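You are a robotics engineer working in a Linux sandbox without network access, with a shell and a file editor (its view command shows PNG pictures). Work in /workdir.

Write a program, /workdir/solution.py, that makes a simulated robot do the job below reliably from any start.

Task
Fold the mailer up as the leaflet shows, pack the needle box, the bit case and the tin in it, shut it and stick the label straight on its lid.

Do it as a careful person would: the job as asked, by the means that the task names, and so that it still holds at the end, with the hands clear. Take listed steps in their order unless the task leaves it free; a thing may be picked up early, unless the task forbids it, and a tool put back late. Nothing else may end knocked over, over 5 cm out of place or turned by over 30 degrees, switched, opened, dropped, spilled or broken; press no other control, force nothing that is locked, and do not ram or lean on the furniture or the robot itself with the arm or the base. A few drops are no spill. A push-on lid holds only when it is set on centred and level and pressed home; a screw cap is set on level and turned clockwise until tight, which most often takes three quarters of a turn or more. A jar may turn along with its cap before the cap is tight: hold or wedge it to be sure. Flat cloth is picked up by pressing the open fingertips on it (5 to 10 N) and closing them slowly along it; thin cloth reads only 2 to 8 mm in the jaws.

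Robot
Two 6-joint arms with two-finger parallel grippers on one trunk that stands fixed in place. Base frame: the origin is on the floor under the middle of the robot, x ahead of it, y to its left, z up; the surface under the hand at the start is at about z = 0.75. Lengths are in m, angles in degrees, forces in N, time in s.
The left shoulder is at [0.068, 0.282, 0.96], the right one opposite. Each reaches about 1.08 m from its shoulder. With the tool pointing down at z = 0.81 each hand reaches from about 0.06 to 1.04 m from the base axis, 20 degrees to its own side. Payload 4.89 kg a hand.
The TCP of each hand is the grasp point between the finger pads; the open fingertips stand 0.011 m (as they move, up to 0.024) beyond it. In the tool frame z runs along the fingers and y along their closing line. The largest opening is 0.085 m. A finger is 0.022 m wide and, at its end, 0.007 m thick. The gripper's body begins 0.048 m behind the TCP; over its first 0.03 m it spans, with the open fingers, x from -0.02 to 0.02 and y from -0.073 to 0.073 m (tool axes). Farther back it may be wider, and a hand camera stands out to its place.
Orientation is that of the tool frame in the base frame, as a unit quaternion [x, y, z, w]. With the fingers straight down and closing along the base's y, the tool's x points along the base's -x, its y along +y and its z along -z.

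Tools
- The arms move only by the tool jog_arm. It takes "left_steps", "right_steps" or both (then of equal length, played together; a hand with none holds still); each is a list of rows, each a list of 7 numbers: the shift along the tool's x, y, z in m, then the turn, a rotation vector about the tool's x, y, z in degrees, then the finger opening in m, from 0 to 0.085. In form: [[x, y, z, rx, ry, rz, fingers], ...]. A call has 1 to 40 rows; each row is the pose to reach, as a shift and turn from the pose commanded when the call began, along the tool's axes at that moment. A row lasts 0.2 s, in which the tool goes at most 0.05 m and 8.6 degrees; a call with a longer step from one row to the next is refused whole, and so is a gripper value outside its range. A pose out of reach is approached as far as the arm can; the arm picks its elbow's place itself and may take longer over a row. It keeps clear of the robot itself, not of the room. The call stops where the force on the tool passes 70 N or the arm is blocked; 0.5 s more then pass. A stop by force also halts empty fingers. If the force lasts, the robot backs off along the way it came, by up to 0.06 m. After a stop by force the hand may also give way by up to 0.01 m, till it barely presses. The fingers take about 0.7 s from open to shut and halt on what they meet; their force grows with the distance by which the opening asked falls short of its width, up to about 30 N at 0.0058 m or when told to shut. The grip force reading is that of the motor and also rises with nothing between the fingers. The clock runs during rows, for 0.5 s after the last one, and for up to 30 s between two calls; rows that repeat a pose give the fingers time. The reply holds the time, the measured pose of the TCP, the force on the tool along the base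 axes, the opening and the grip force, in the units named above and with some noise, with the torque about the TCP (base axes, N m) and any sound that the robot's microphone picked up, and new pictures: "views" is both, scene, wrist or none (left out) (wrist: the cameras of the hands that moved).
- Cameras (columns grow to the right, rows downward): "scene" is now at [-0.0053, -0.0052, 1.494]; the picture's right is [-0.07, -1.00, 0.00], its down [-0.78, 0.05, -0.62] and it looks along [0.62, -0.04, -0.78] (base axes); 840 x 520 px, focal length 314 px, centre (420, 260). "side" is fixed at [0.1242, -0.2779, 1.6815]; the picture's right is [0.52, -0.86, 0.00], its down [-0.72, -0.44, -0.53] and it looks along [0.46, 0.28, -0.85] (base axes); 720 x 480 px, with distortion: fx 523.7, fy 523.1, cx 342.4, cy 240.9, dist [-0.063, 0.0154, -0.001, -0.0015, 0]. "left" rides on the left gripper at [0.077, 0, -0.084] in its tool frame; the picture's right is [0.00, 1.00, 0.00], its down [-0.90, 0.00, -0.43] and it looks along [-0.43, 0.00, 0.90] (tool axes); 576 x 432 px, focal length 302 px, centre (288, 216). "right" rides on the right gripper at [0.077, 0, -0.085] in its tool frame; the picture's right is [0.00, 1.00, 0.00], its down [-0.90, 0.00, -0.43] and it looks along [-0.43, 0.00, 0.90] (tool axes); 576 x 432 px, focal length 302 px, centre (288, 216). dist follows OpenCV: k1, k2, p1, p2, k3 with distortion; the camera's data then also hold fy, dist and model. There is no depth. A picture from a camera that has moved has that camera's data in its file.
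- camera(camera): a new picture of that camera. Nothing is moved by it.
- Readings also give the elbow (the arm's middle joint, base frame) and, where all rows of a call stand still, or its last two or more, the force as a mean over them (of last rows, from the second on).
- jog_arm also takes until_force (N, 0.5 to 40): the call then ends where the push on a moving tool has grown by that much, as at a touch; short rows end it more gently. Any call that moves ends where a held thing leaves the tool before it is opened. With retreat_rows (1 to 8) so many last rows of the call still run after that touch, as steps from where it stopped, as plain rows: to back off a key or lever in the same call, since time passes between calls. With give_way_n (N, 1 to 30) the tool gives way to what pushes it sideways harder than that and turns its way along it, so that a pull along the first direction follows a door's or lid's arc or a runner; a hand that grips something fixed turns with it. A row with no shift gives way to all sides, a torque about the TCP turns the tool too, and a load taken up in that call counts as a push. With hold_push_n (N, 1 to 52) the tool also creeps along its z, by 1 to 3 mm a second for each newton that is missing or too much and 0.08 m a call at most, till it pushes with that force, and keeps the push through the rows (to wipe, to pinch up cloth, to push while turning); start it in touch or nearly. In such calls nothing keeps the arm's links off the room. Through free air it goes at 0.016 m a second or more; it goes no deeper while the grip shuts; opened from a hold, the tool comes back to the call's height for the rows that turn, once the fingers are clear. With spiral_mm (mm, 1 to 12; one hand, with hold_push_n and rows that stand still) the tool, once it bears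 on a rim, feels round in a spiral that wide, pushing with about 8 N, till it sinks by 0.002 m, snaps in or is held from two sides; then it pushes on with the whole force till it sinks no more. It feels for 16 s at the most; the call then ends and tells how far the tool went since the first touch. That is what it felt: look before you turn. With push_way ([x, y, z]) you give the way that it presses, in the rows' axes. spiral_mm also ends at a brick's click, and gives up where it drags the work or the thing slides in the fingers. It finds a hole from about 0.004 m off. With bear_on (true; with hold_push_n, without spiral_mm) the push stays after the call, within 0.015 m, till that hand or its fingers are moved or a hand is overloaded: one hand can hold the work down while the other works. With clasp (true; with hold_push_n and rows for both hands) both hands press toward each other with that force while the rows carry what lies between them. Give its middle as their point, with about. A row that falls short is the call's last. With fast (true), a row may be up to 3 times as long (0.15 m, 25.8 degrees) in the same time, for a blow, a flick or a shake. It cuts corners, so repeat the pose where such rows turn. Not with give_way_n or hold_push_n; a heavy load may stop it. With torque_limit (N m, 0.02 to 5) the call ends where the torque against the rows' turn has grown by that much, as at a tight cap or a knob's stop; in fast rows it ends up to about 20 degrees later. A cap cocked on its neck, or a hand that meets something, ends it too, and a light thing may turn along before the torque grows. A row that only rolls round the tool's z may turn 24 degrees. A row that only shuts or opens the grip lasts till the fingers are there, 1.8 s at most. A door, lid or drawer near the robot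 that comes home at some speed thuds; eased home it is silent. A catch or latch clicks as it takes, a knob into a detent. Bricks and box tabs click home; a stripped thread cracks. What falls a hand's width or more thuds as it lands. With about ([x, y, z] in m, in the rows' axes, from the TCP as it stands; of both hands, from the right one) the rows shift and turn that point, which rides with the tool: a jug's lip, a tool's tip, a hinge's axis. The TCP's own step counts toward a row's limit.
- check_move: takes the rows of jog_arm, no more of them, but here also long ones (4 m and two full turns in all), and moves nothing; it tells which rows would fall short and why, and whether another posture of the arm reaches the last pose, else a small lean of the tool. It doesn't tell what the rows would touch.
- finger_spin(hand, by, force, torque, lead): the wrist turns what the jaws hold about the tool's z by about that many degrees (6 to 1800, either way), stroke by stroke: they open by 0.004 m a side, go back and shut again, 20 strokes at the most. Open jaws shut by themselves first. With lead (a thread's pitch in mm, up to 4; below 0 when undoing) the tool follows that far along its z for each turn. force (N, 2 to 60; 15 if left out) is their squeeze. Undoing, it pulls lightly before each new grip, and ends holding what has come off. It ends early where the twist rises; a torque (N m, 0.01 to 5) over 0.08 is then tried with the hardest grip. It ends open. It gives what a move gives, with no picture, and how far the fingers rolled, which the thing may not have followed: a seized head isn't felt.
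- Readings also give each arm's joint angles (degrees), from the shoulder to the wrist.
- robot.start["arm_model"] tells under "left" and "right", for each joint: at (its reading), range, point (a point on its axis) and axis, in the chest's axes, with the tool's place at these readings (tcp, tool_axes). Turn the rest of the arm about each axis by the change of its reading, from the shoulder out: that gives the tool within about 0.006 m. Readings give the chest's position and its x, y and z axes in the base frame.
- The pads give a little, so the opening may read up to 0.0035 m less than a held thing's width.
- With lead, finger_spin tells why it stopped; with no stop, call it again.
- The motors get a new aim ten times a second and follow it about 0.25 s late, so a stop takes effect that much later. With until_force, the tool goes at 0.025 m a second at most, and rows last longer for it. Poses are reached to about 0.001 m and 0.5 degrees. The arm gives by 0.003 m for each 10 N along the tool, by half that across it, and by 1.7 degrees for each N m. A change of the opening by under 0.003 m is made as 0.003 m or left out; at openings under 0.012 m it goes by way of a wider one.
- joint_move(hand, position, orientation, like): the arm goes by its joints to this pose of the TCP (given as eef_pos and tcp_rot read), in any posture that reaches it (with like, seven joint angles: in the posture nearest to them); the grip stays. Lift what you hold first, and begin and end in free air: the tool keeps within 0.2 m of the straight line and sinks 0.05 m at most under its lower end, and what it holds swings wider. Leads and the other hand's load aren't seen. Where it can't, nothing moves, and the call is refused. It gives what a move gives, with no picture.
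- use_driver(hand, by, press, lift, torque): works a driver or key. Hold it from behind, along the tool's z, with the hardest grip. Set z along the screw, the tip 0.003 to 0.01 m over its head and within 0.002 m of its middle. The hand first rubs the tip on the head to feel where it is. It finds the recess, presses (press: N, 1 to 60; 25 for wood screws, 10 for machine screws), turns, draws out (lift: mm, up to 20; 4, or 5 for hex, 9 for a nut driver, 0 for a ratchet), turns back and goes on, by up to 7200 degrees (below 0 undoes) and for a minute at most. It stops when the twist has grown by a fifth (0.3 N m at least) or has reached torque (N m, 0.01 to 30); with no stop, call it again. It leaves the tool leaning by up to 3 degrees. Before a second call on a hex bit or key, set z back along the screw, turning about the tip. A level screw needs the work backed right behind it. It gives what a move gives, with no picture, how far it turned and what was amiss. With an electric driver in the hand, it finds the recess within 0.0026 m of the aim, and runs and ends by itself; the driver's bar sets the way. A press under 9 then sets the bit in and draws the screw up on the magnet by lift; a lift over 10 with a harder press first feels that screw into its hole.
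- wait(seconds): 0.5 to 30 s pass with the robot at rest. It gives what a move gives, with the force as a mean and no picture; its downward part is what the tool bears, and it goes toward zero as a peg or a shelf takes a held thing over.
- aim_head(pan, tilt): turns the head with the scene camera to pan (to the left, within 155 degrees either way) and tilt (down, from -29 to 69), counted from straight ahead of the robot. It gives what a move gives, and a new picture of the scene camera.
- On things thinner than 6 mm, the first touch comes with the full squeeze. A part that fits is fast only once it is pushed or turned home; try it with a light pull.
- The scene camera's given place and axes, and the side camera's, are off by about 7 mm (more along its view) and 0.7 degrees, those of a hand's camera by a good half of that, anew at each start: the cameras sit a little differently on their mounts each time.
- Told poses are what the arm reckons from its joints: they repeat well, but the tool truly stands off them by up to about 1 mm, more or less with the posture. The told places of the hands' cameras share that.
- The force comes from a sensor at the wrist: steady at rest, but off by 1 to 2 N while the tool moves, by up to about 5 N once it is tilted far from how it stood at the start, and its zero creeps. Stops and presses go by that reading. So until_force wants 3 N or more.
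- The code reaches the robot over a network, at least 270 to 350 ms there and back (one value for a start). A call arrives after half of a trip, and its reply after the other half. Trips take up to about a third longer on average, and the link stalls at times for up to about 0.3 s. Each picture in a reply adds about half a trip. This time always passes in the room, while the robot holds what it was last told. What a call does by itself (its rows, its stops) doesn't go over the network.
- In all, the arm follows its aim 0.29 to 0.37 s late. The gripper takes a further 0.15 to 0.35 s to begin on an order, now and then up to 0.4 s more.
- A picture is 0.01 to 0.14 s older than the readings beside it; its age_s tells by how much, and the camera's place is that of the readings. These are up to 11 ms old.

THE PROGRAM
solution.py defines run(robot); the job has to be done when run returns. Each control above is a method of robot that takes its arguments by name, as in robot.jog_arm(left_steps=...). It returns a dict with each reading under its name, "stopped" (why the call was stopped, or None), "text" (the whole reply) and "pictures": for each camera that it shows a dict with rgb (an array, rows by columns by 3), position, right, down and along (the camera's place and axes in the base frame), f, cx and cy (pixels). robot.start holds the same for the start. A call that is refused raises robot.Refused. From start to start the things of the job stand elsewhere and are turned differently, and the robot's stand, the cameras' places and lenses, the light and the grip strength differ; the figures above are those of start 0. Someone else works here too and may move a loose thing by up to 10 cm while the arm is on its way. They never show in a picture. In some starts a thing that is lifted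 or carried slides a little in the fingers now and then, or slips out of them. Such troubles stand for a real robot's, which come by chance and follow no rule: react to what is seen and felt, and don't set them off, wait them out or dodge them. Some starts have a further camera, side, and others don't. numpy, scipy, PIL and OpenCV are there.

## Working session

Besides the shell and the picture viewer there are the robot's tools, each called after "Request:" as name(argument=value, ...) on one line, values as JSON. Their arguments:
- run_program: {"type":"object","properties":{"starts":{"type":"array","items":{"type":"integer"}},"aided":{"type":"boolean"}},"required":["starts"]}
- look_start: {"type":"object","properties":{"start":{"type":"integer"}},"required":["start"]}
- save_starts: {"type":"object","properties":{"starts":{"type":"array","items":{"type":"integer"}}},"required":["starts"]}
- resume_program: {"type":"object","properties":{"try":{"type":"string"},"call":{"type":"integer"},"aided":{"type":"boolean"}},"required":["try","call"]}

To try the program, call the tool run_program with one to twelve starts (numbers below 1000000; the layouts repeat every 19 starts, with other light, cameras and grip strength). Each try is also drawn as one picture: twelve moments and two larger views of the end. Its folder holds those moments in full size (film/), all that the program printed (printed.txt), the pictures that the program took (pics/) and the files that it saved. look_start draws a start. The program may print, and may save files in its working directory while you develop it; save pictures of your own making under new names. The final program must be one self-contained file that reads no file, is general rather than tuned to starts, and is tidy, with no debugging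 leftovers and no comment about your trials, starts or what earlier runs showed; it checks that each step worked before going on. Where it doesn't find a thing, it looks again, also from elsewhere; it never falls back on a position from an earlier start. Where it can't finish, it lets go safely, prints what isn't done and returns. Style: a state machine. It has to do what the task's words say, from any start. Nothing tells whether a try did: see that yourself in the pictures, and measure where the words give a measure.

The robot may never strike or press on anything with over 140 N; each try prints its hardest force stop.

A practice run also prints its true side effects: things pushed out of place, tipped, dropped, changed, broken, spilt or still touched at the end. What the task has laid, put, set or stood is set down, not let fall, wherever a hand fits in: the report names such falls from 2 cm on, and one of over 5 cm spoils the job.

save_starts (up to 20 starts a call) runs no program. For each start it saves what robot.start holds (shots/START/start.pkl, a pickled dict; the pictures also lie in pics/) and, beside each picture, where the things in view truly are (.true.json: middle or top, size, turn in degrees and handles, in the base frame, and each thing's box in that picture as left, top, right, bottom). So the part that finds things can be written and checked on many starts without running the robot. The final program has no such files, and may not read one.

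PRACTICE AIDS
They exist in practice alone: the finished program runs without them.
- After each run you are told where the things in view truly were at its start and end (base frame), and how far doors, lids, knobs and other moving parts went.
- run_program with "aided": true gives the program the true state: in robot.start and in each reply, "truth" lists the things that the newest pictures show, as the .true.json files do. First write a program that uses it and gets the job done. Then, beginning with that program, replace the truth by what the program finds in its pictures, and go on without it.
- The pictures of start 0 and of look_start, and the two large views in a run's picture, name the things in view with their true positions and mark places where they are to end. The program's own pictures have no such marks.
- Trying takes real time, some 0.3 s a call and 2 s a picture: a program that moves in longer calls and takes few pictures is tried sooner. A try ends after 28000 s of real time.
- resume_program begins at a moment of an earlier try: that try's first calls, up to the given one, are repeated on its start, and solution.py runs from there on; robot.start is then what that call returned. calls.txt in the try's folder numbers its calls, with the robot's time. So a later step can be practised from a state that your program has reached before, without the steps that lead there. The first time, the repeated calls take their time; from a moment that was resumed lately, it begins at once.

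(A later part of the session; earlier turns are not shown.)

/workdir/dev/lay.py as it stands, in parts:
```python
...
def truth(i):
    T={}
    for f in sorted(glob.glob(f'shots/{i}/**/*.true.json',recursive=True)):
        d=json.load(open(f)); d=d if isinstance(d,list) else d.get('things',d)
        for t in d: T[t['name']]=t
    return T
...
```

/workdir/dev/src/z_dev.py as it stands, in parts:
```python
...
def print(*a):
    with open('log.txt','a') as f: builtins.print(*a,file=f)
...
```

```bash
cd /workdir && ls runs | tail -12; for s in 15 9 13 17 18 2; do echo "== $s"; cat runs/029_start$s/log.txt | cut -c1-170 | head -70; done; cat dev/d4.py | head -120
```

```text
027_start13
027_start3
027_start4
027_start5
027_start9
028_start17
029_start13
029_start15
029_start17
029_start18
029_start2
029_start9
== 15
[0|0] STATE survey
[18|12] calibrated 0.98 err -0.1 0.0 0.0
[18|12] STATE clear
[23|14] sight 0.99 err -0.4 0.0 0.0
[26|16] saw needle box err [1,0,0]
[28|18] saw needle box err [1,0,0]
[41|24] set needle box l[-592,4,6] F[0,1,1] g44
[44|27] STATE clear
[47|29] sight 0.99 err -0.4 0.1 0.0
[51|31] saw bit case err [1,0,-1]
[53|33] saw bit case err [0,0,-1]
[66|39] set bit case l[-585,164,6] F[0,0,1] g36
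[70|42] STATE clear
[72|44] sight 0.99 err -0.4 -0.0 0.0
[77|46] saw tin err [1,1,0]
[81|48] saw tin err [3,0,0]
[94|54] set tin l[-676,120,7] F[0,0,1] g50
[98|57] STATE clear
[101|59] sight 0.99 err -0.4 0.1 0.0
[101|59] STATE square
[103|61] sight 0.98 err -0.4 0.0 0.0
[106|65] sight 0.98 err 0.6 0.2 0.1
[110|67] sight 0.98 err 0.1 0.1 -0.5
[119|69] slid r[154,-69,2] F[0,0,0] g0 M[151,21,1]
[124|75] sight 0.99 err 1.5 -1.2 -0.3
Could not slide the blank to a free place: the blank did not follow
[124|75] trouble l[-378,-61,190] F[0,0,-1] g0 M[-2,1,0]
[128|77] STATE square
[131|79] sight 0.99 err 0.5 -0.1 -0.2
[134|83] sight 0.97 err 0.7 -0.3 -0.2
[138|85] sight 0.97 err 0.1 -0.1 -0.4
[144|87] slid r[154,-70,2] F[2,0,3] g0 M[121,19,1]
[149|93] sight 0.99 err 1.3 -1.0 -0.4
Could not slide the blank to a free place: the blank did not follow
[149|93] trouble l[-349,-55,190] F[-1,0,-1] g0
[154|95] STATE square
[156|97] sight 0.99 err 0.5 -0.1 0.1
[161|101] sight 0.98 err 0.7 -0.1 0.1
[165|103] sight 0.97 err 0.1 0.2 -0.3
[171|105] slid r[155,-70,2] F[6,-5,19] g0 M[74,12,1]
[175|111] sight 0.99 err 1.2 -0.8 -0.6
Could not slide the blank to a free place: the blank did not follow
[175|111] trouble l[-301,-51,190] F[-1,0,-1] g0
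[179|113] STATE square
[182|115] sight 0.99 err -0.1 -0.1 -0.2
[186|119] sight 0.97 err 0.8 -0.1 -0.2
[189|121] sight 0.97 err -0.1 0.2 -0.5
[195|123] slid r[154,-70,2] F[3,-1,7] g0 M[53,11,1]
[199|129] sight 0.99 err 0.8 -0.3 -0.5
Could not slide the blank to a free place: the blank did not follow
[199|129] trouble l[-280,-50,189] F[-1,1,-1] g0
END square
== 9
[0|0] STATE survey
[16|12] calibrated 0.98 err -0.0 0.1 -0.1
[16|12] STATE clear
[22|14] sight 0.97 err 0.3 0.4 -0.4
[25|16] saw needle box err [1,1,-1]
[27|18] saw needle box err [1,1,0]
[29|20] saw needle box err [1,1,-1]
[42|26] set needle box l[-366,401,7] F[-1,0,0] g44
[46|29] STATE clear
[48|31] sight 0.97 err 0.2 0.4 -0.4
[52|34] saw bit case err [0,1,-1]
[54|36] saw bit case err [0,1,0]
[66|42] set bit case l[-443,284,6] F[-1,0,0] g36
[70|45] STATE clear
[72|47] sight 0.97 err 0.2 0.4 -0.4
[75|49] saw tin err [2,1,0]
[77|51] saw tin err [3,0,0]
[90|57] set tin l[-546,292,7] F[-1,0,1] g50
[94|60] STATE clear
[96|62] sight 0.97 err 0.2 0.4 -0.4
[96|62] STATE square
[98|64] sight 0.97 err 0.2 0.4 -0.4
[101|68] sight 0.98 err 0.3 0.0 -0.5
[105|70] sight 0.96 err -0.1 0.2 -0.1
[113|72] slid r[153,-73,3] F[2,1,4] g0 M[88,14,27]
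[118|78] sight 0.98 err 0.0 -0.3 -0.4
Could not slide the blank to a free place: the blank did not follow
[118|78] trouble l[-306,88,190] F[0,0,1] g0
[122|80] STATE square
[125|82] sight 0.98 err 0.3 -0.0 -0.2
[129|86] sight 0.97 err 0.2 -0.3 -0.2
[133|88] sight 0.97 err -0.2 0.2 -0.4
[140|90] slid r[154,-70,2] F[3,-3,7] g0 M[50,4,15]
[144|96] sight 0.99 err -0.2 -0.2 -0.3
Could not slide the blank to a free place: the blank did not follow
[144|96] trouble l[-279,25,190] F[-1,0,0] g0
[148|98] STATE square
[151|100] sight 1.00 err -0.5 0.2 -0.3
[155|104] sight 0.97 err 0.0 0.2 -0.3
[159|106] sight 1.00 err -0.6 0.4 -0.3
[164|108] slid r[155,-70,3] F[3,0,6] g0 M[31,2,10]
[169|114] sight 0.99 err 0.1 -0.3 -0.6
Could not slide the blank to a free place: the blank did not follow
[169|114] trouble l[-262,-3,190] F[0,1,0] g0
[172|116] STATE square
[176|118] sight 0.99 err -0.3 0.0 -0.6
[180|122] sight 0.97 err 0.0 -0.1 -0.7
[184|124] sight 0.99 err -0.2 0.4 -0.2
[189|126] slid r[155,-69,3] F[4,1,8] g0 M[12,0,5]
[193|132] sight 0.99 err -0.4 -0.1 0.2
[193|132] STATE front wall
[193|135] sight 0.99 err -0.4 -0.2 0.2
[204|139] sight 0.99 err -0.8 -0.5 -0.1
[219|143] pried -0.4 r[94,-80,45] F[-1,-5,22] g0 RFE=100
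[224|146] to seize r[139,-108,51] F[-1,-2,2] g36 RFE=52
[252|155] wall over r[109,-34,24] F[-1,-2,7] g3 M[-2,3,0] RFE=-35 ROW=4 RBE=3 FW=148 LFE=-27 STOP:stopped in row 1 (left hand): the held thing left the tool; the comman
[264|163] sight 0.98 err -0.1 -0.1 0.0 LFE=-12 RFE=6 ROW=0 RBE=1
[264|163] sight 0.98 err -0.0 -0.3 0.1
[264|163] gauge ('wall', -1) 120
Could not raise the front wall: the wall does not stand
[264|163] trouble l[-222,-73,190] F[0,0,0] g23
[268|165] STATE front wall
[268|168] sight 0.99 err -0.1 -0.2 0.1
Could not raise the front wall: stopped in row 2 (left hand): the force on the tool changed by as much as was asked; the commanded pose now lies on the row's line, as far
[276|170] trouble l[-10,-82,38] F[0,-1,3] g23 FW=88
[283|173] STATE front wall
[283|176] sight 0.97 err 0.1 -0.6 -0.4
Could not raise the front wall: stopped in row 2 (left hand): the force on the tool changed by as much as was asked; the commanded pose now lies on the row's line, as far
[291|178] trouble l[-10,-82,37] F[0,0,2] g24
[298|181] STATE front wall
== 13
[0|0] STATE survey
[17|12] calibrated 0.99 err 0.7 -0.0 -0.3
[17|12] STATE clear
[23|14] sight 0.98 err 0.7 0.4 -0.6
[27|16] saw needle box err [1,-1,0]
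[29|18] saw needle box err [-2,-1,0]
[31|20] saw needle box err [0,-1,0]
[33|22] saw needle box err [1,0,0]
[47|28] set needle box l[-524,-450,6] F[0,0,0] g44
[51|31] STATE clear
[53|33] sight 0.98 err 0.8 0.4 -0.5
[58|36] saw bit case err [0,-1,-1]
[60|38] saw bit case err [0,0,0]
[72|44] set bit case l[-596,-353,6] F[0,0,1] g36
[75|47] STATE clear
[78|49] sight 0.98 err 0.7 0.4 -0.6
[82|51] saw tin err [2,-1,0]
[84|53] saw tin err [3,-1,0]
[97|59] set tin l[-673,-249,7] F[0,0,0] g51
[101|62] STATE clear
[104|64] sight 0.98 err 0.8 0.4 -0.6
[104|64] STATE square
[105|66] sight 0.98 err 0.7 0.4 -0.5
[110|70] sight 0.98 err 1.1 -0.2 -0.5
[114|72] sight 0.97 err 0.5 0.3 -0.5
Could not slide the blank to a free place: stopped in row 18 (right hand): the force on the tool passed its limit at 70 N (the readings are from after the stop); the comm
[121|74] trouble l[-221,-210,1] F[0,0,0] g0 M[-25,-4,2] STOP:stopped in row 18 (right hand): the force on the tool passed its limit
[129|78] STATE square
[133|80] sight 0.98 err 0.6 0.0 0.2
[137|84] sight 0.99 err 1.2 -0.1 0.2
[141|86] sight 0.96 err 0.6 0.4 0.2
[152|88] slid r[154,70,2] F[4,-2,7] g0 M[187,60,-34]
[156|94] sight 0.87 err 0.4 -0.2 -0.2
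Could not slide the blank to a free place: the blank did not follow
[156|94] trouble l[-284,-318,190] F[1,0,0] g0
[161|96] STATE square
[164|98] sight 0.99 err -0.1 0.9 0.1
[168|102] sight 0.99 err 0.6 -0.1 0.1
[172|104] sight 0.98 err 0.1 0.6 -0.3
[181|106] slid r[154,68,2] F[4,-1,7] g0 M[116,75,-30]
[186|112] sight 0.99 err 0.9 -0.4 0.1
Could not slide the blank to a free place: the blank did not follow
[186|112] trouble l[-233,-278,190] F[1,1,1] g0
[191|114] STATE square
[195|116] sight 0.98 err -0.3 0.4 -0.6
[200|120] sight 0.99 err 0.5 -0.2 -0.6
[204|122] sight 0.97 err 0.1 0.7 0.0
[214|124] slid r[154,-70,2] F[0,-1,6] g0 M[36,12,1]
[218|130] sight 0.99 err 0.6 -0.5 -0.2
Could not slide the blank to a free place: the blank did not follow
[218|130] trouble l[-264,-48,190] F[1,0,0] g0
END square
== 17
[0|0] STATE survey
[19|12] calibrated 1.00 err 0.6 -1.1 -0.1
[19|12] STATE clear
[25|14] sight 1.00 err 0.6 -0.9 -0.0
[28|16] saw needle box err [0,-2,-1]
[30|18] saw needle box err [0,-2,0]
[42|24] set needle box l[-405,342,7] F[0,0,1] g44
[45|27] STATE clear
[48|29] sight 1.00 err 0.7 -0.9 -0.0
[51|31] saw bit case err [0,-2,0]
[53|33] saw bit case err [0,-2,0]
[64|39] set bit case l[-462,79,7] F[0,0,1] g36
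[68|42] STATE clear
[70|44] sight 1.00 err 0.6 -0.9 -0.0
[73|46] saw tin err [1,-1,0]
[76|48] saw tin err [3,-1,0]
[89|54] set tin l[-435,196,5] F[0,0,0] g50
[93|57] STATE clear
[95|59] sight 0.99 err 0.7 -1.0 -0.1
[95|59] STATE square
[97|61] sight 1.00 err 0.6 -0.9 -0.0
[102|65] sight 0.98 err 0.8 -1.0 -0.1
[106|67] sight 1.00 err 0.6 -1.0 -0.1
[111|69] slid r[155,-67,1] F[2,0,3] g0 M[2,-7,3]
[116|75] sight 1.00 err 0.9 -0.8 0.3
[116|75] STATE front wall
[116|78] sight 1.00 err 0.9 -0.8 0.3
[126|82] sight 1.00 err 0.3 -1.0 -0.0
[143|87] pried -0.4 r[95,-81,45] F[0,-5,21] g0 RFE=97
[148|90] to seize r[139,-108,50] F[-1,-2,-1] g36 RFE=51
Could not raise the front wall: stopped in row 2 (right hand): the force on the tool changed by as much as was asked; the commanded pose now lies on the row's line, as fa
[152|92] trouble l[-10,-83,6] F[1,-5,39] g25
[162|97] STATE front wall
[162|100] sight 0.97 err 0.9 -0.8 0.2 STOP:stopped in row 1 (left hand): the held thing left the tool; the comman
[172|105] sight 1.00 err 0.4 -1.1 -0.0
[187|109] pried -0.3 r[97,-80,36] F[1,1,-1] g0 RFE=104
[192|112] to seize r[140,-108,51] F[-1,-1,-1] g36 RFE=57
Could not raise the front wall: stopped in row 2 (right hand): the force on the tool changed by as much as was asked; the commanded pose now lies on the row's line, as fa
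[196|114] trouble l[-11,-81,6] F[0,-8,40] g26
[205|119] STATE front wall
[205|122] sight 0.96 err 0.7 -0.9 0.2 STOP:stopped in row 1 (left hand): the held thing left the tool; the comman
[214|126] sight 0.97 err 0.2 -1.1 -0.0
[230|131] pried -0.4 r[98,-81,36] F[1,1,0] g0 RFE=103
[235|134] to seize r[140,-108,51] F[-1,-1,-1] g36 RFE=59
Could not raise the front wall: stopped in row 2 (right hand): the force on the tool changed by as much as was asked; the commanded pose now lies on the row's line, as fa
[238|136] trouble l[-10,-82,6] F[1,-8,39] g26
[248|141] STATE front wall
[248|144] sight 0.97 err 0.8 -0.8 0.2 STOP:stopped in row 1 (left hand): the held thing left the tool; the comman
[257|148] sight 1.00 err 0.3 -0.9 -0.1
[272|152] pried -0.2 r[97,-80,35] F[1,0,-1] g0 RFE=104
[277|155] to seize r[139,-108,51] F[-1,-2,-1] g36 RFE=60
Could not raise the front wall: stopped in row 2 (right hand): the force on the tool changed by as much as was asked; the commanded pose now lies on the row's line, as fa
[280|157] trouble l[-9,-82,6] F[1,-8,40] g26
END front wall
== 18
[0|0] STATE survey
[18|12] calibrated 0.98 err -0.5 0.1 -0.4
[18|12] STATE clear
[24|14] sight 0.98 err -0.3 0.3 -0.3
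[27|16] saw needle box err [1,0,0]
[29|18] saw needle box err [1,0,0]
[42|24] set needle box l[-522,112,6] F[0,0,0] g44
[46|27] STATE clear
[48|29] sight 0.98 err -0.3 0.3 -0.3
[53|32] saw bit case err [0,-1,0]
[55|34] saw bit case err [-1,-1,0]
[68|40] set bit case l[-482,237,7] F[0,1,0] g36
[72|43] STATE clear
[74|45] sight 0.98 err -0.1 0.4 -0.3
[79|47] saw tin err [2,1,0]
[82|49] saw tin err [3,1,0]
[94|55] set tin l[-554,354,6] F[0,0,0] g51
[98|58] STATE clear
[101|60] sight 0.99 err -0.1 0.3 -0.3
[101|60] STATE square
[103|62] sight 0.99 err -0.2 0.3 -0.3
[106|66] sight 0.98 err -0.1 0.1 -0.3
[110|68] sight 0.99 err -0.5 -0.0 -0.3
[120|70] slid r[153,-71,3] F[0,0,0] g0 M[123,51,23]
[125|76] sight 0.99 err 0.6 -0.5 -0.8
Could not slide the blank to a free place: the blank did not follow
[125|76] trouble l[-359,44,192] F[1,1,-2] g0
[129|78] STATE square
[132|80] sight 0.99 err 0.1 0.1 -0.7
[136|84] sight 0.98 err 0.2 0.3 -0.7
[140|86] sight 0.97 err -0.2 0.4 -0.5
[150|88] slid r[155,-70,2] F[3,1,6] g0 M[68,32,8]
[155|94] sight 0.98 err 0.2 -0.2 -0.2
Could not slide the blank to a free place: the blank did not follow
[155|94] trouble l[-301,-35,189] F[0,1,-1] g0
[160|96] STATE square
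[163|98] sight 0.99 err 0.1 0.7 -0.3
[167|102] sight 0.98 err 0.2 0.2 -0.3
[171|104] sight 0.97 err -0.2 0.5 -0.1
[178|106] slid r[153,-69,2] F[3,1,6] g0 M[33,14,4]
[183|112] sight 0.99 err 0.2 -0.1 -0.5
Could not slide the blank to a free place: the blank did not follow
[183|112] trouble l[-263,-39,191] F[0,1,-2] g0
[186|114] STATE square
[190|116] sight 1.00 err -0.4 0.8 -0.1
[195|120] sight 0.99 err -0.1 0.1 -0.1
[200|122] sight 0.98 err -0.5 0.5 -0.4
[205|124] slid r[154,-69,0] F[0,0,0] g0
[210|130] sight 0.99 err 0.1 0.2 -0.2
[210|130] STATE front wall
[210|133] sight 0.99 err -0.0 0.1 -0.2
[221|138] sight 0.99 err -0.2 0.1 -0.3
[236|142] pried -0.3 r[95,-82,45] F[-1,-4,21] g0 RFE=99
[241|145] to seize r[139,-109,51] F[-2,2,-2] g36 RFE=52
Could not raise the front wall: stopped in row 2 (right hand): the force on the tool changed by as much as was asked; the commanded pose now lies on the row's line, as fa
[245|147] trouble l[-11,-80,7] F[-1,-4,40] g27
[255|152] STATE front wall
[255|155] sight 0.98 err 0.3 0.0 -0.2 STOP:stopped in row 1 (left hand): the held thing left the tool; the comman
[264|159] sight 0.98 err 0.0 -0.2 -0.2
[279|163] pried -0.3 r[97,-81,35] F[1,0,0] g0 RFE=105
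[283|166] to seize r[139,-109,51] F[-2,2,-2] g36 RFE=58
[312|175] wall over r[110,-36,24] F[0,1,2] g4 M[-1,2,-1] RFE=-34 ROW=4 RBE=3 FW=147 LFE=-25 STOP:stopped in row 1 (left hand): the held thing left the tool; the comman
[324|183] sight 0.98 err -0.1 -0.2 -0.2 LFE=-11 RFE=6 ROW=0 RBE=1
[324|183] sight 0.98 err -0.1 -0.4 -0.1
[324|183] gauge ('wall', -1) 120
Could not raise the front wall: the wall does not stand
[324|183] trouble l[-223,-71,189] F[0,1,-1] g24
[327|185] STATE front wall
[327|188] sight 0.98 err -0.1 -0.3 -0.1
Could not raise the front wall: stopped in row 2 (left hand): the force on the tool changed by as much as was asked; the commanded pose now lies on the row's line, as far
== 2
[0|0] STATE survey
[19|12] calibrated 0.99 err 0.1 -0.7 0.1
[19|12] STATE clear
[25|14] sight 0.99 err 0.1 -0.7 0.1
[29|16] saw needle box err [0,-1,0]
[31|18] saw needle box err [1,-1,0]
[44|24] set needle box l[-505,-26,6] F[0,0,2] g44
[47|27] STATE clear
[50|29] sight 0.99 err 0.0 -0.6 0.1
[53|31] saw bit case err [0,0,0]
[55|33] saw bit case err [0,-1,-1]
[67|39] set bit case l[-489,-124,6] F[0,0,1] g36
[70|42] STATE clear
[73|44] sight 0.99 err 0.1 -0.7 0.1
[77|47] saw tin err [2,0,0]
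[79|49] saw tin err [3,-1,0]
[91|55] set tin l[-537,-211,7] F[0,0,1] g50
[94|58] STATE clear
[96|60] sight 0.99 err 0.2 -0.7 0.1
[96|60] STATE square
[98|62] sight 0.99 err 0.1 -0.7 0.1
[102|66] sight 0.99 err 0.2 -0.9 0.1
[106|68] sight 0.98 err 0.1 -0.6 -0.2
[114|70] slid r[154,-69,3] F[1,-1,0] g0 M[59,50,3]
[118|76] sight 0.99 err 0.3 -0.6 -0.3
Could not slide the blank to a free place: the blank did not follow
[118|76] trouble l[-288,-81,190] F[1,2,0] g0
[122|78] STATE square
[125|80] sight 0.99 err -0.1 -0.0 -0.0
[129|84] sight 0.98 err 0.0 -0.6 -0.1
[133|86] sight 0.97 err -0.2 -0.3 -0.3
[139|88] slid r[154,-68,3] F[1,2,6] g0 M[29,21,5]
[143|94] sight 0.99 err 0.1 -0.6 -0.0
Could not slide the blank to a free place: the blank did not follow
[143|94] trouble l[-260,-41,190] F[2,1,0] g0
[147|96] STATE square
[150|98] sight 0.98 err -0.3 -0.4 0.0
[155|102] sight 0.98 err -0.0 -0.6 -0.0
[160|104] sight 0.97 err -0.2 -0.5 -0.2
[165|106] slid r[155,-69,2] F[3,1,5] g0 M[16,9,3]
[170|112] sight 1.00 err 0.4 -0.7 -0.0
[170|112] STATE front wall
[170|115] sight 1.00 err 0.5 -0.7 -0.1
[181|120] sight 1.00 err 0.0 -0.6 -0.2
[198|124] pried -0.4 r[95,-81,45] F[0,-4,20] g0 RFE=98
[202|127] to seize r[139,-108,51] F[1,0,-1] g36 RFE=52
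[231|136] wall over r[110,-35,24] F[-1,-1,3] g3 M[-1,2,0] RFE=-35 ROW=4 RBE=3 FW=148 LFE=-27 STOP:stopped in row 1 (left hand): the held thing left the tool; the comman
[243|144] sight 0.99 err -0.0 -0.9 -0.6 LFE=-12 RFE=5 ROW=0 RBE=1
[243|144] sight 0.98 err 0.1 -1.0 -0.5
[243|144] gauge ('wall', -1) 108
[243|144] STATE back wall
[243|147] sight 0.98 err 0.1 -1.0 -0.5
[255|152] sight 0.97 err 0.5 -1.1 0.1 FW=88
[271|156] pried -0.8 l[-96,81,45] F[0,-4,18] g0 LBE=97
[279|159] to seize l[-139,108,50] F[0,3,-2] g36 LBE=51
[308|168] wall over l[-110,37,23] F[2,4,4] g3 M[0,-4,-1] LBE=-34 LOW=3 BW=148 STOP:stopped in row 1 (right hand): the held thing left the tool; the comma
[320|176] sight 0.92 err -0.0 -0.6 -0.1 RBE=-13 LBE=6
[320|176] sight 0.90 err -0.0 -0.6 -0.1
[320|176] gauge ('wall', 1) 88
[320|176] STATE left ears
[320|179] sight 0.90 err -0.1 -0.6 -0.1
[330|183] sight 0.95 err 0.1 -0.7 -0.3 BW=87
[346|187] ear over l[-64,-36,19] F[-1,4,0] g0 M[0,4,-1] LFE=167 FW=76 LOW=0 BW=78
[364|194] ear over l[-62,35,18] F[0,2,1] g0 M[0,5,-1] LBE=150 LFE=98 BW=74 LLW=4
[372|199] to seize l[-95,-44,91] F[0,0,1] g26 M[0,4,-1] LBE=87
[388|208] to seize l[-95,23,90] F[0,0,1] g26 M[0,4,-1] FW=88 LFE=89
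[406|218] STATE right ears
[406|221] sight 0.97 err 0.2 -0.5 -0.7 STOP:stopped in row 1 (right hand): the held thing left the tool; the comma
[417|226] sight 0.99 err 0.1 -1.4 -0.5 BW=87
[433|230] ear over r[63,-35,18] F[0,-1,0] g0 M[-1,3,1] RFE=165 FW=77 BW=76
"""Dry run of the whole state machine with fake vision."""
import sys,glob,inspect; sys.path.insert(0,'dev')
from dry import *
from lay import truth
from scipy.spatial import cKDTree
from PIL import Image
import json
exec(''.join(open(f).read() for f in sorted(glob.glob('/workdir/dev/src/[a-y]_*.py'))))
RealBench=Bench; RealView=View
def cloud(angles,box):
    P=[]
    for pn,o in panels_of(angles):
        if np.isnan(pn.u).any() or np.isnan(pn.o).any(): continue
        o=np.array(o,np.float32); g=np.mgrid[0:200:4,-100:101:4].reshape(2,-1).T.astype(float)
        m=filled((210,220),[o[:,::-1]+(105,2)]); g=g[m[(g[:,0]+2).astype(int),(g[:,1]+105).astype(int)]>0]
        P.append(pn.o+g[:,:1]*pn.u+g[:,1:]*pn.e)
    return cKDTree(box.world(np.vstack(P)))
class R(Fake):
    job=None; key=None; panels=False
    def aim_head(s,**k): return s.reply()
    def check(s,hs):
        Fake.check(s,hs); j=s.job
        if not s.panels or not j.box: return
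        key=(str(sorted(map(str,j.angles.items()))),j.box.yaw,tuple(j.box.origin))
        if key!=s.key: s.key=key; s.tree=cloud(j.angles,j.box)
        for h in hs:
            P=s.bod[h]; d=s.tree.query(P[:,:3],distance_upper_bound=90)[0]-P[:,3]-1.5
            s.low(h[0]+':card',d[P[:,4]==0].min()+6)
            if s.free: s.low(h[0]+':pad',d[P[:,4]==1].min()+7)
    def jog_arm(s,**k):
        st=[f for f in inspect.stack(0)[1:9]]; names=[f.function for f in st]; s.free='withdraw' in names or 'arrive' in names
        r=Fake.jog_arm(s,**k)
        f=[f for f in st if f.function not in('move','go','both','arrive','withdraw','retire','carry','grip','touch','bear')]
        s.report(f'{s.state} {f[0].function}:{f[0].lineno}'+(f'<{f[1].function}' if len(f)>1 else ''),THR)
        if 'seat_tabs' in names: r['heard']='click'
        return r
class D(Job):
    def view(s,name):
        class V: pass
        v=V(); v.name=name; return v
    def sight(s,v): return s.box
    def measure(s,crease,c):
        s.angles[crease]={'wall':84,'outer':90,'wing':95,'flap':56,'lid':91}[crease[0] if type(crease)==tuple else crease]; return s.angles[crease]
    def note(s,t,side=None,place=None):
        r=s.robot
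        if t.startswith('STATE'): r.state=t[6:]
        if t.startswith('saw'): r.held={'n':43,'b':35,'t':50,'l':0.5}[t[4]]
        if t.startswith('set'): r.held=3
    def set_down(s,p): W[s.load[0].name]=p; Job.set_down(s,p)
    def put_in(s,x,z): W[s.load[0].name]=Place(*s.box.world(vec(x,3,0))[:2],0); Job.put_in(s,x,z)
    def lay_label(s): Job.lay_label(s); W['label']=Place(*s.box.world(vec(20,0,0))[:2],s.box.yaw)
def find(v,item,c,span,floor=TABLE): p=W[item.name]; return Place(*p.origin[:2],wrap(p.yaw,180),floor)
def search_mailer(*a): return W['mailer']
def fit_mailer(v,sh,p,*a,**k): return p,1
THR=int(sys.argv[1]); 
for st in map(int,sys.argv[3:]):
    T=truth(st); W={n:Place(t['centre'][0]*1000,t['centre'][1]*1000,t['yaw']) for n,t in T.items() if 'centre' in t and 'yaw' in t}
    import pickle; S=pickle.load(open(f'shots/{st}/start.pkl','rb'))
    v=RealView('scene',S['pictures']['scene'],defaultdict(lambda:np.zeros(7)))
    def Bench(_,blank):
        b=RealBench(v,W['mailer']); c=b.chart.points; L=W['label']; q=abs(L.local(c)[...,:2]-(0,61))-60
        g=np.linalg.norm(np.maximum(q,0),axis=2); g=np.minimum(g,np.maximum(b.edge+445-c[...,0],np.maximum(c[...,1]-300,0)))
        for n in('tin','bit case','needle box'): g=np.minimum(g,np.maximum(np.linalg.norm((c-W[n].origin)[...,:2],axis=2)-38,0))
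        b.gaps=g; r.obst['leaflet']=(vec(b.edge+445+60,50,880),np.eye(3),vec(60,250,130)); return b
    r=R(S); r.panels=sys.argv[2]=='p'; j=r.job=D(r); L=W['label']; r.obst['.feeder']=(L.world(vec(0,61,37)),L.R,vec(60,59,37))
    print('##',st); print('  end',work(j,'survey'),round(r.t),j.box.origin)
```

```bash
cd /workdir && ls runs/029_start13 runs/029_start13/pics | head -60; grep -n "" runs/029_start13/calls.txt | sed -n 68,80p | cut -c1-260; cat runs/029_start13/states.txt | tail -5 | cut -c1-250; cat dev/mont.py
```

```text
runs/029_start13:
calls.txt
film
film.png
log.txt
pics
printed.txt
solution.py
states.txt

runs/029_start13/pics:
000_left.json
000_left.png
000_right.json
000_right.png
000_scene.json
000_scene.png
000_side.json
000_side.png
002_scene.json
002_scene.png
003_scene.json
003_scene.png
005_left.json
005_left.png
006_right.json
006_right.png
009_left.json
009_left.png
010_right.json
010_right.png
013_left.json
013_left.png
014_right.json
014_right.png
017_scene.json
017_scene.png
019_left.json
019_left.png
022_left.json
022_left.png
024_left.json
024_left.png
026_left.json
026_left.png
036_scene.json
036_scene.png
041_scene.json
041_scene.png
044_left.json
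044_left.png
047_left.json
047_left.png
056_scene.json
056_scene.png
061_scene.json
061_scene.png
063_left.json
063_left.png
066_left.json
68:68 110.3 s camera
69:69 110.8 s camera
70:70 111.3 s camera
71:71 114.0 s jog_arm
72:72 114.3 s camera
73:73 116.5 s jog_arm
74:74 120.8 s jog_arm
75:75 121.2 s camera
76:76 123.7 s jog_arm
77:77 126.1 s jog_arm
78:78 128.8 s jog_arm
79:79 132.6 s jog_arm
80:80 133.0 s camera
{"n": 62, "state": "clear", "attempt": 0, "box": [489.78, -159.53, -126.55, 750.0], "feeder": [436.04, -461.24, -98.75, 826.0], "angles": [], "mounts": {"scene": [-7.561, 2.006, -4.777, 0.153, 0.169, 0.44, 0.305], "left": [-2.359, 0.096, 11.847, 0.18
{"n": 64, "state": "square", "attempt": 0, "box": [489.78, -159.53, -126.55, 750.0], "feeder": [436.04, -461.24, -98.75, 826.0], "angles": [], "mounts": {"scene": [-7.561, 2.006, -4.777, 0.153, 0.169, 0.44, 0.305], "left": [-2.359, 0.096, 11.847, 0.1
{"n": 78, "state": "square", "attempt": 1, "box": [489.22, -159.82, -126.49, 750.0], "feeder": [436.04, -461.24, -98.75, 826.0], "angles": [], "mounts": {"scene": [-7.561, 2.006, -4.777, 0.153, 0.169, 0.44, 0.305], "left": [-2.359, 0.096, 11.847, 0.1
{"n": 96, "state": "square", "attempt": 2, "box": [525.99, -68.21, -123.94, 750.0], "feeder": [436.04, -461.24, -98.75, 826.0], "angles": [], "mounts": {"scene": [-7.561, 2.006, -4.777, 0.153, 0.169, 0.44, 0.305], "left": [-2.359, 0.096, 11.847, 0.18
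{"n": 114, "state": "square", "attempt": 3, "box": [540.49, 2.79, -120.65, 750.0], "feeder": [436.04, -461.24, -98.75, 826.0], "angles": [], "mounts": {"scene": [-7.561, 2.006, -4.777, 0.153, 0.169, 0.44, 0.305], "left": [-2.359, 0.096, 11.847, 0.189
import sys
from PIL import Image, ImageDraw
def mont(files,out,cols=3,rot=True,scale=1.0):
    ims=[]
    for f in files:
        im=Image.open(f).convert('RGB')
        if rot and ('_left' in f or '_right' in f): im=im.rotate(180)
        if scale!=1: im=im.resize((int(im.width*scale),int(im.height*scale)),Image.LANCZOS)
        d=ImageDraw.Draw(im); d.rectangle((0,0,110,12),fill='black'); d.text((2,0),f.split('/')[-1],fill='yellow'); ims.append(im)
    W=max(i.width for i in ims);H=max(i.height for i in ims)
    o=Image.new('RGB',(W*min(cols,len(ims)),H*((len(ims)+cols-1)//cols)))
    for i,im in enumerate(ims): o.paste(im,((i%cols)*W,(i//cols)*H))
    o.save(out)
if __name__=='__main__':
    a=sys.argv[1:]; cols=3; scale=1.0; rot=True
    while a[0].startswith('-'):
        if a[0]=='-c': cols=int(a[1]); a=a[2:]
        elif a[0]=='-s': scale=float(a[1]); a=a[2:]
        elif a[0]=='-n': rot=False; a=a[1:]
    mont(a,'/tmp/m.png',cols,rot,scale)
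```

```bash
cd /workdir && ls runs/029_start13/pics | grep scene.png | tr '\n' ' '; f=$(ls runs/029_start13/pics/*scene.png | sed -n 10,13p); echo $f; python3 dev/mont.py -c 2 -s 0.8 $f; cat dev/lay.py | head -30; python3 - <<'E'
import sys; sys.path.insert(0,'dev')
from lay import truth
import numpy as np
for s in range(19):
    T=truth(s); m=T['mailer']; l=T['label']
    print(s,np.round(np.array(m['centre'][:2])*1000),m['yaw'],'label',np.round(np.array(l['centre'][:2])*1000),l['yaw'])
E
```

```text
000_scene.png 002_scene.png 003_scene.png 017_scene.png 036_scene.png 041_scene.png 056_scene.png 061_scene.png 075_scene.png 080_scene.png 082_scene.png 084_scene.png 088_scene.png 092_scene.png 098_scene.png 100_scene.png 104_scene.png 108_scene.png 111_scene.png 114_scene.png 117_scene.png 119_scene.png 123_scene.png 126_scene.png 129_scene.png 132_scene.png 135_scene.png 137_scene.png 141_scene.png 144_scene.png 147_scene.png 150_scene.png runs/029_start13/pics/080_scene.png runs/029_start13/pics/082_scene.png runs/029_start13/pics/084_scene.png runs/029_start13/pics/088_scene.png
import json,glob,numpy as np,cv2
def truth(i):
    T={}
    for f in sorted(glob.glob(f'shots/{i}/**/*.true.json',recursive=True)):
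        d=json.load(open(f)); d=d if isinstance(d,list) else d.get('things',d)
        for t in d: T[t['name']]=t
    return T
HALF=[(0,-122.5),(95,-122.5),(120,-119),(144,-105),(144,-57),(166,-56),(166,-51),(242,-48),(242,48),(166,51),(166,56),(144,57),(144,105),(120,119),(95,124),(118,135),(146,168),(146,199),(87,221),(82,270),(62,289.5),(0,289.5)]
OUT=np.array(HALF+[(-x,y) for x,y in HALF[::-1]],float)
if __name__=='__main__':
    im=np.full((4*260,5*320,3),255,np.uint8); k=0.36
    for i in range(19):
        T=truth(i); m=T['mailer']; a=np.radians(m['yaw']); R=np.array([[np.cos(a),-np.sin(a)],[np.sin(a),np.cos(a)]]); o=np.array(m['centre'][:2])
        c=np.array([160+320*(i%5),150+260*(i//5)]); px=lambda P:np.round(c+np.array(P)*[k,-k]).astype(np.int32)
        cv2.fillPoly(im,[px(OUT)],(140,180,210)); cv2.putText(im,f"{i} x{o[0]:.2f} y{o[1]:.2f} {m['yaw']+90:.0f}",tuple(map(int,c+[-150,100])),0,0.5,(0,0,0))
        for n,col in(('label feeder',(70,70,70)),('label',(200,200,200)),('needle box',(255,0,0)),('bit case',(0,200,220)),('tin',(0,0,255))):
            if n not in T: continue
            t=T[n]; b=np.radians(t['yaw']); Q=np.array([[np.cos(b),-np.sin(b)],[np.sin(b),np.cos(b)]])
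            P=(np.array([[1,1],[1,-1],[-1,-1],[-1,1]])*np.array(t['size'][:2])/2)@Q.T+t['centre'][:2]
            cv2.fillPoly(im,[px((P-o)@R*1000)],col)
    cv2.imwrite('/tmp/m.png',im)
0 [ 626. -102.] -77.0 label [ 501. -419.] -123.0
1 [449.  74.] -94.0 label [ 529. -230.] -115.0
2 [743.  28.] -99.0 label [ 767. -277.] -59.0
3 [621. 134.] -99.0 label [ 716. -269.] -68.0
4 [556. -55.] -92.0 label [ 564. -394.] -69.0
5 [612.  31.] -99.0 label [ 511. -314.] -120.0
6 [700.  72.] -71.0 label [ 731. -329.] -80.0
7 [683. -43.] -55.0 label [ 697. -460.] -84.0
8 [672. -54.] -90.0 label [ 732. -363.] -118.0
9 [548.   4.] -56.0 label [ 559. -369.] -59.0
10 [515. -89.] -97.0 label [ 552. -329.] -100.0
11 [503. -57.] -122.0 label [ 509. -379.] -123.0
12 [521.  69.] -82.0 label [ 633. -272.] -91.0
13 [ 490. -159.] -126.0 label [ 438. -462.] -98.0
14 [672. -15.] -111.0 label [ 672. -418.] -75.0
15 [632. -62.] -87.0 label [ 805. -351.] -92.0
16 [540. -85.] -95.0 label [ 654. -323.] -89.0
17 [494. 116.] -78.0 label [ 594. -172.] -122.0
18 [627.  -1.] -72.0 label [ 501. -318.] -118.0
```

View /tmp/m.png

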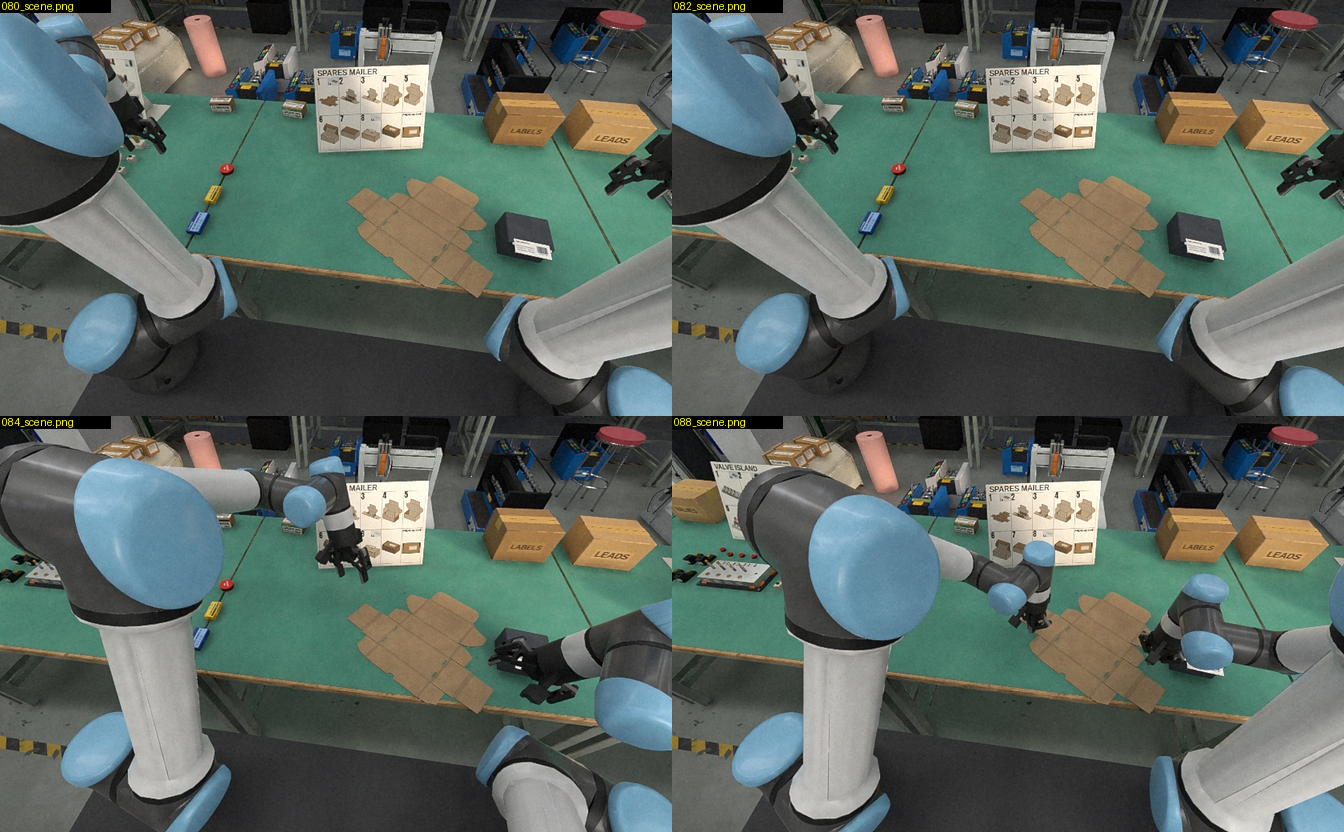

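```bash
cd /workdir && cat dev/dry.py; tail -25 runs/029_start2/log.txt | cut -c1-200
```

```text
"""Kinematic dry run: fake robot + clearance report."""
import sys,numpy as np
sys.path.insert(0,'/workdir/dev')
from kin import ik,LIM
from scipy.spatial.transform import Rotation as Rot
def tl(g): return np.sqrt(57.5**2-(g/2-5.7)**2)-33
_c={}
def hand_pts(g):
    """(x,y,z,radius,ispad) in tool frame, mm"""
    g=round(g/4)*4
    if g in _c: return _c[g]
    T=tl(g); P=[]; d=55+7*min(1,g/60); sd=(T+48+16-3*g/85)
    for sg in(-1,1):
        for x in(-9,0,9):
            for s in np.arange(2,37,6): P+=[(x,sg*(g/2+2),T-s,2,1),(x,sg*(g/2+6),T-s,2,1)]
        for x in(-8,8):
            for t in np.linspace(0,1,4): P.append((x,sg*(g/2+5+20.5*t),T-36-15*t,5.5,0))
        for x in(-4,4):
            for t in np.linspace(0,1,6): P.append((x,sg*((g/2+25.5)*(1-t)+d*t),(T-51)*(1-t)-(64+14*g/85)*t,6.5,0))
        for x in(-13,13):
            for t in np.linspace(0,1,6): P.append((x,sg*((g/2+7.5)*(1-t)+13*t),(T-44.5)*(1-t)-78*t,6,0))
    for z in(-72,-85,-100,-115,-130):
        for a in np.arange(0,360,30): P.append((31*np.cos(np.radians(a)),31*np.sin(np.radians(a)),z,7,0))
    for x in(72,96):
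        for y in(-14,14):
            for z in(-86,-108): P.append((x,y,z,7,0))
    P.append((55,0,-108,8,0))
    for y in(-13,0,13):
        for z in(-84,-97,-110): P.append((-56,y,z,5,0))
    for z in(-150,-175,-200): P.append((0,0,z,40,0))
    _c[g]=np.array(P,float); return _c[g]
def body(h,p,R,g):
    k=ik(h,p/1000,R); H=hand_pts(g); pts=[np.column_stack([H[:,:3]@R.T+p,H[:,3:]])]
    B,E,V,W,n,a,z=[k[x]*(1000 if x in'BEVW' else 1) for x in('B','E','V','W','n','a','z')]
    def cap(A,Bb,r):
        m=int(np.linalg.norm(Bb-A)/25)+2; pts.append(np.column_stack([np.linspace(A,Bb,m),np.full(m,r),np.zeros(m)]))
    cap(W+z*40,W-z*20,42); cap(W,V+134*n-a*20,42); cap(V+134*n,V-15*n,44); cap(E+7*n,V+7*n,42); cap(E-10*n,E+165*n,62); cap(E+138*n,B+138*n,55)
    return k,np.vstack(pts)
def boxdist(P,c,R,half):
    q=np.abs((P[:,:3]-c)@R)-half
    return np.linalg.norm(np.maximum(q,0),axis=1)+np.minimum(q.max(1),0)-P[:,3]
class Fake:
    class Refused(Exception): pass
    def __init__(s,start=None):
        s.st={'left':[np.array([600,330,1040.]),np.diag([-1.,1,-1]),85.],'right':[np.array([600,-330,1060.]),np.diag([-1.,1,-1]),85.]}
        if start:
            for h in s.st: s.st[h]=[np.array(start[h+'_eef_pos'])*1000,Rot.from_quat(start[h+'_tcp_rot']).as_matrix(),85.]
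        s.t=0; s.obst={}; s.worst={}; s.F={'left':0,'right':0}; s.q={}; s.start=s.reply(); s.bod={h:body(h,*v)[1] for h,v in s.st.items()}; s.held=3.0
    def reply(s,stopped=None):
        r={'stopped':stopped,'text':'','clock':round(s.t,1),'pictures':{}}
        for h,(p,R,g) in s.st.items():
            r.update({h+'_eef_pos':(p/1000).tolist(),h+'_tcp_rot':Rot.from_matrix(R).as_quat().tolist(),h+'_finger_gap':max(g,getattr(s,'held',3))/1000,h+'_contact_force':[0,0,s.F[h]],h+'_ft_torque':[0,0,0]})
        return r
    def low(s,k,v):
        if v<s.worst.get(k,(1e9,))[0]: s.worst[k]=(v,s.t)
    def check(s,hs):
        for h in hs:
            k,P=body(h,*s.st[h]); s.bod[h]=P; q=k['q']; c=h[0]
            s.low(c+'reach',812-k['D']*1000); s.low(c+'lim',min((q-LIM[:,0])[[0,1,3,5]].min(),(LIM[:,1]-q)[[0,1,2,3,5]].min())); s.low(c+'sing',min(q[4],180-q[4])-8)
            if h in s.q: s.low(c+'rate',36-np.abs(q-s.q[h]).max())
            s.q[h]=q; N=P[P[:,4]==0]
            s.low(c+'table',(N[:,2]-N[:,3]).min()-750)
            for n,o in s.obst.items(): s.low(c+':'+n,boxdist(N if n[0]=='.' else P,*o).min())
        A,B=s.bod['left'],s.bod['right']
        s.low('arms',(np.linalg.norm(A[:,None,:3]-B[None,:,:3],axis=2)-A[:,None,3]-B[None,:,3]).min()-10)
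    def jog_arm(s,views=None,until_force=None,hold_push_n=None,fast=False,**kw):
        st={h:kw[h+'_steps'] for h in s.st if h+'_steps' in kw}; b={h:list(s.st[h]) for h in st}; n=len(list(st.values())[0]); s.t+=0.85; assert n<=40
        until_force=until_force if until_force and until_force<4 else None
        if until_force: n=max(1,n//3)
        for i in range(n):
            for h,rows in st.items():
                r=rows[i]; p=b[h][0]+b[h][1]@np.array(r[:3])*1000; R=b[h][1]@Rot.from_rotvec(np.radians(r[3:6])).as_matrix()
                assert np.linalg.norm(p-s.st[h][0])<=50*(3 if fast else 1) and np.degrees(Rot.from_matrix(R.T@s.st[h][1]).magnitude())<=8.6*(3 if fast else 1) and 0<=r[6]<=.085,(r,i)
                s.st[h]=[p,R,r[6]*1000]; s.F[h]=hold_push_n or 0
            s.t+=0.2; s.check(st)
        return s.reply('touch' if until_force else None)
    def wait(s,seconds): s.t+=seconds+.3; return s.reply()
    def report(s,tag,thr=12):
        w=' '.join(f'{k}={v[0]:.0f}' for k,v in s.worst.items() if v[0]<thr); s.worst={}
        if w: print(f'  [{s.t:.0f}] {tag}: {w}')
def panel_box(box,pn,r0,r1,t0,t1,th=1.5):
    return (box.world(pn.at((r0+r1)/2,(t0+t1)/2)),box.R@np.column_stack([pn.u,pn.e,pn.n]),np.array([(r1-r0)/2,(t1-t0)/2,th]))
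[388|208] to seize l[-95,23,90] F[0,0,1] g26 M[0,4,-1] FW=88 LFE=89
[406|218] STATE right ears
[406|221] sight 0.97 err 0.2 -0.5 -0.7 STOP:stopped in row 1 (right hand): the held thing left the tool; the comma
[417|226] sight 0.99 err 0.1 -1.4 -0.5 BW=87
[433|230] ear over r[63,-35,18] F[0,-1,0] g0 M[-1,3,1] RFE=165 FW=77 BW=76
Could not fold the right ears in: stopped in row 5 (right hand): the force on the tool passed its limit at 72 N (the readings are from after the stop); the commanded pose is now the measured one
[441|234] trouble l[-45,-1,2] F[-1,-3,9] g19 M[-4,5,3] RBE=-7 BW=53 STOP:stopped in row 5 (right hand): the force on the tool passed its limit 
[448|238] STATE right ears
[448|241] sight 0.89 err 0.1 -1.3 -0.3 RFE=96
[457|245] sight 0.99 err -0.4 -1.0 -0.3
[474|250] ear over r[64,-34,19] F[1,0,0] g0 RFE=160
[491|256] ear over r[63,36,19] F[1,0,-1] g0 M[0,2,1] RFE=96 RBE=-3 BW=29
[498|260] to seize r[95,-43,90] F[0,0,0] g26 M[0,2,0]
[512|268] to seize r[95,23,89] F[1,0,0] g26 M[0,3,0] FW=88 RFE=90
Could not fold the right ears in: the panel is not between the jaws
[519|272] trouble l[-42,-3,2] F[-2,-5,40] g20 M[0,3,0]
[526|276] STATE right ears
[526|279] sight 0.50 err -0.6 54.1 0.6 FW=81
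Could not fold the right ears in: the mailer is not in sight
[526|279] trouble l[-224,-46,190] F[1,1,0] g19 M[1,1,3]
[530|281] STATE right ears
[530|284] sight 0.50 err -0.3 54.0 0.6
Could not fold the right ears in: the mailer is not in sight
[530|284] trouble l[-225,-45,190] F[1,1,0] g19 M[1,1,3]
END right ears
```

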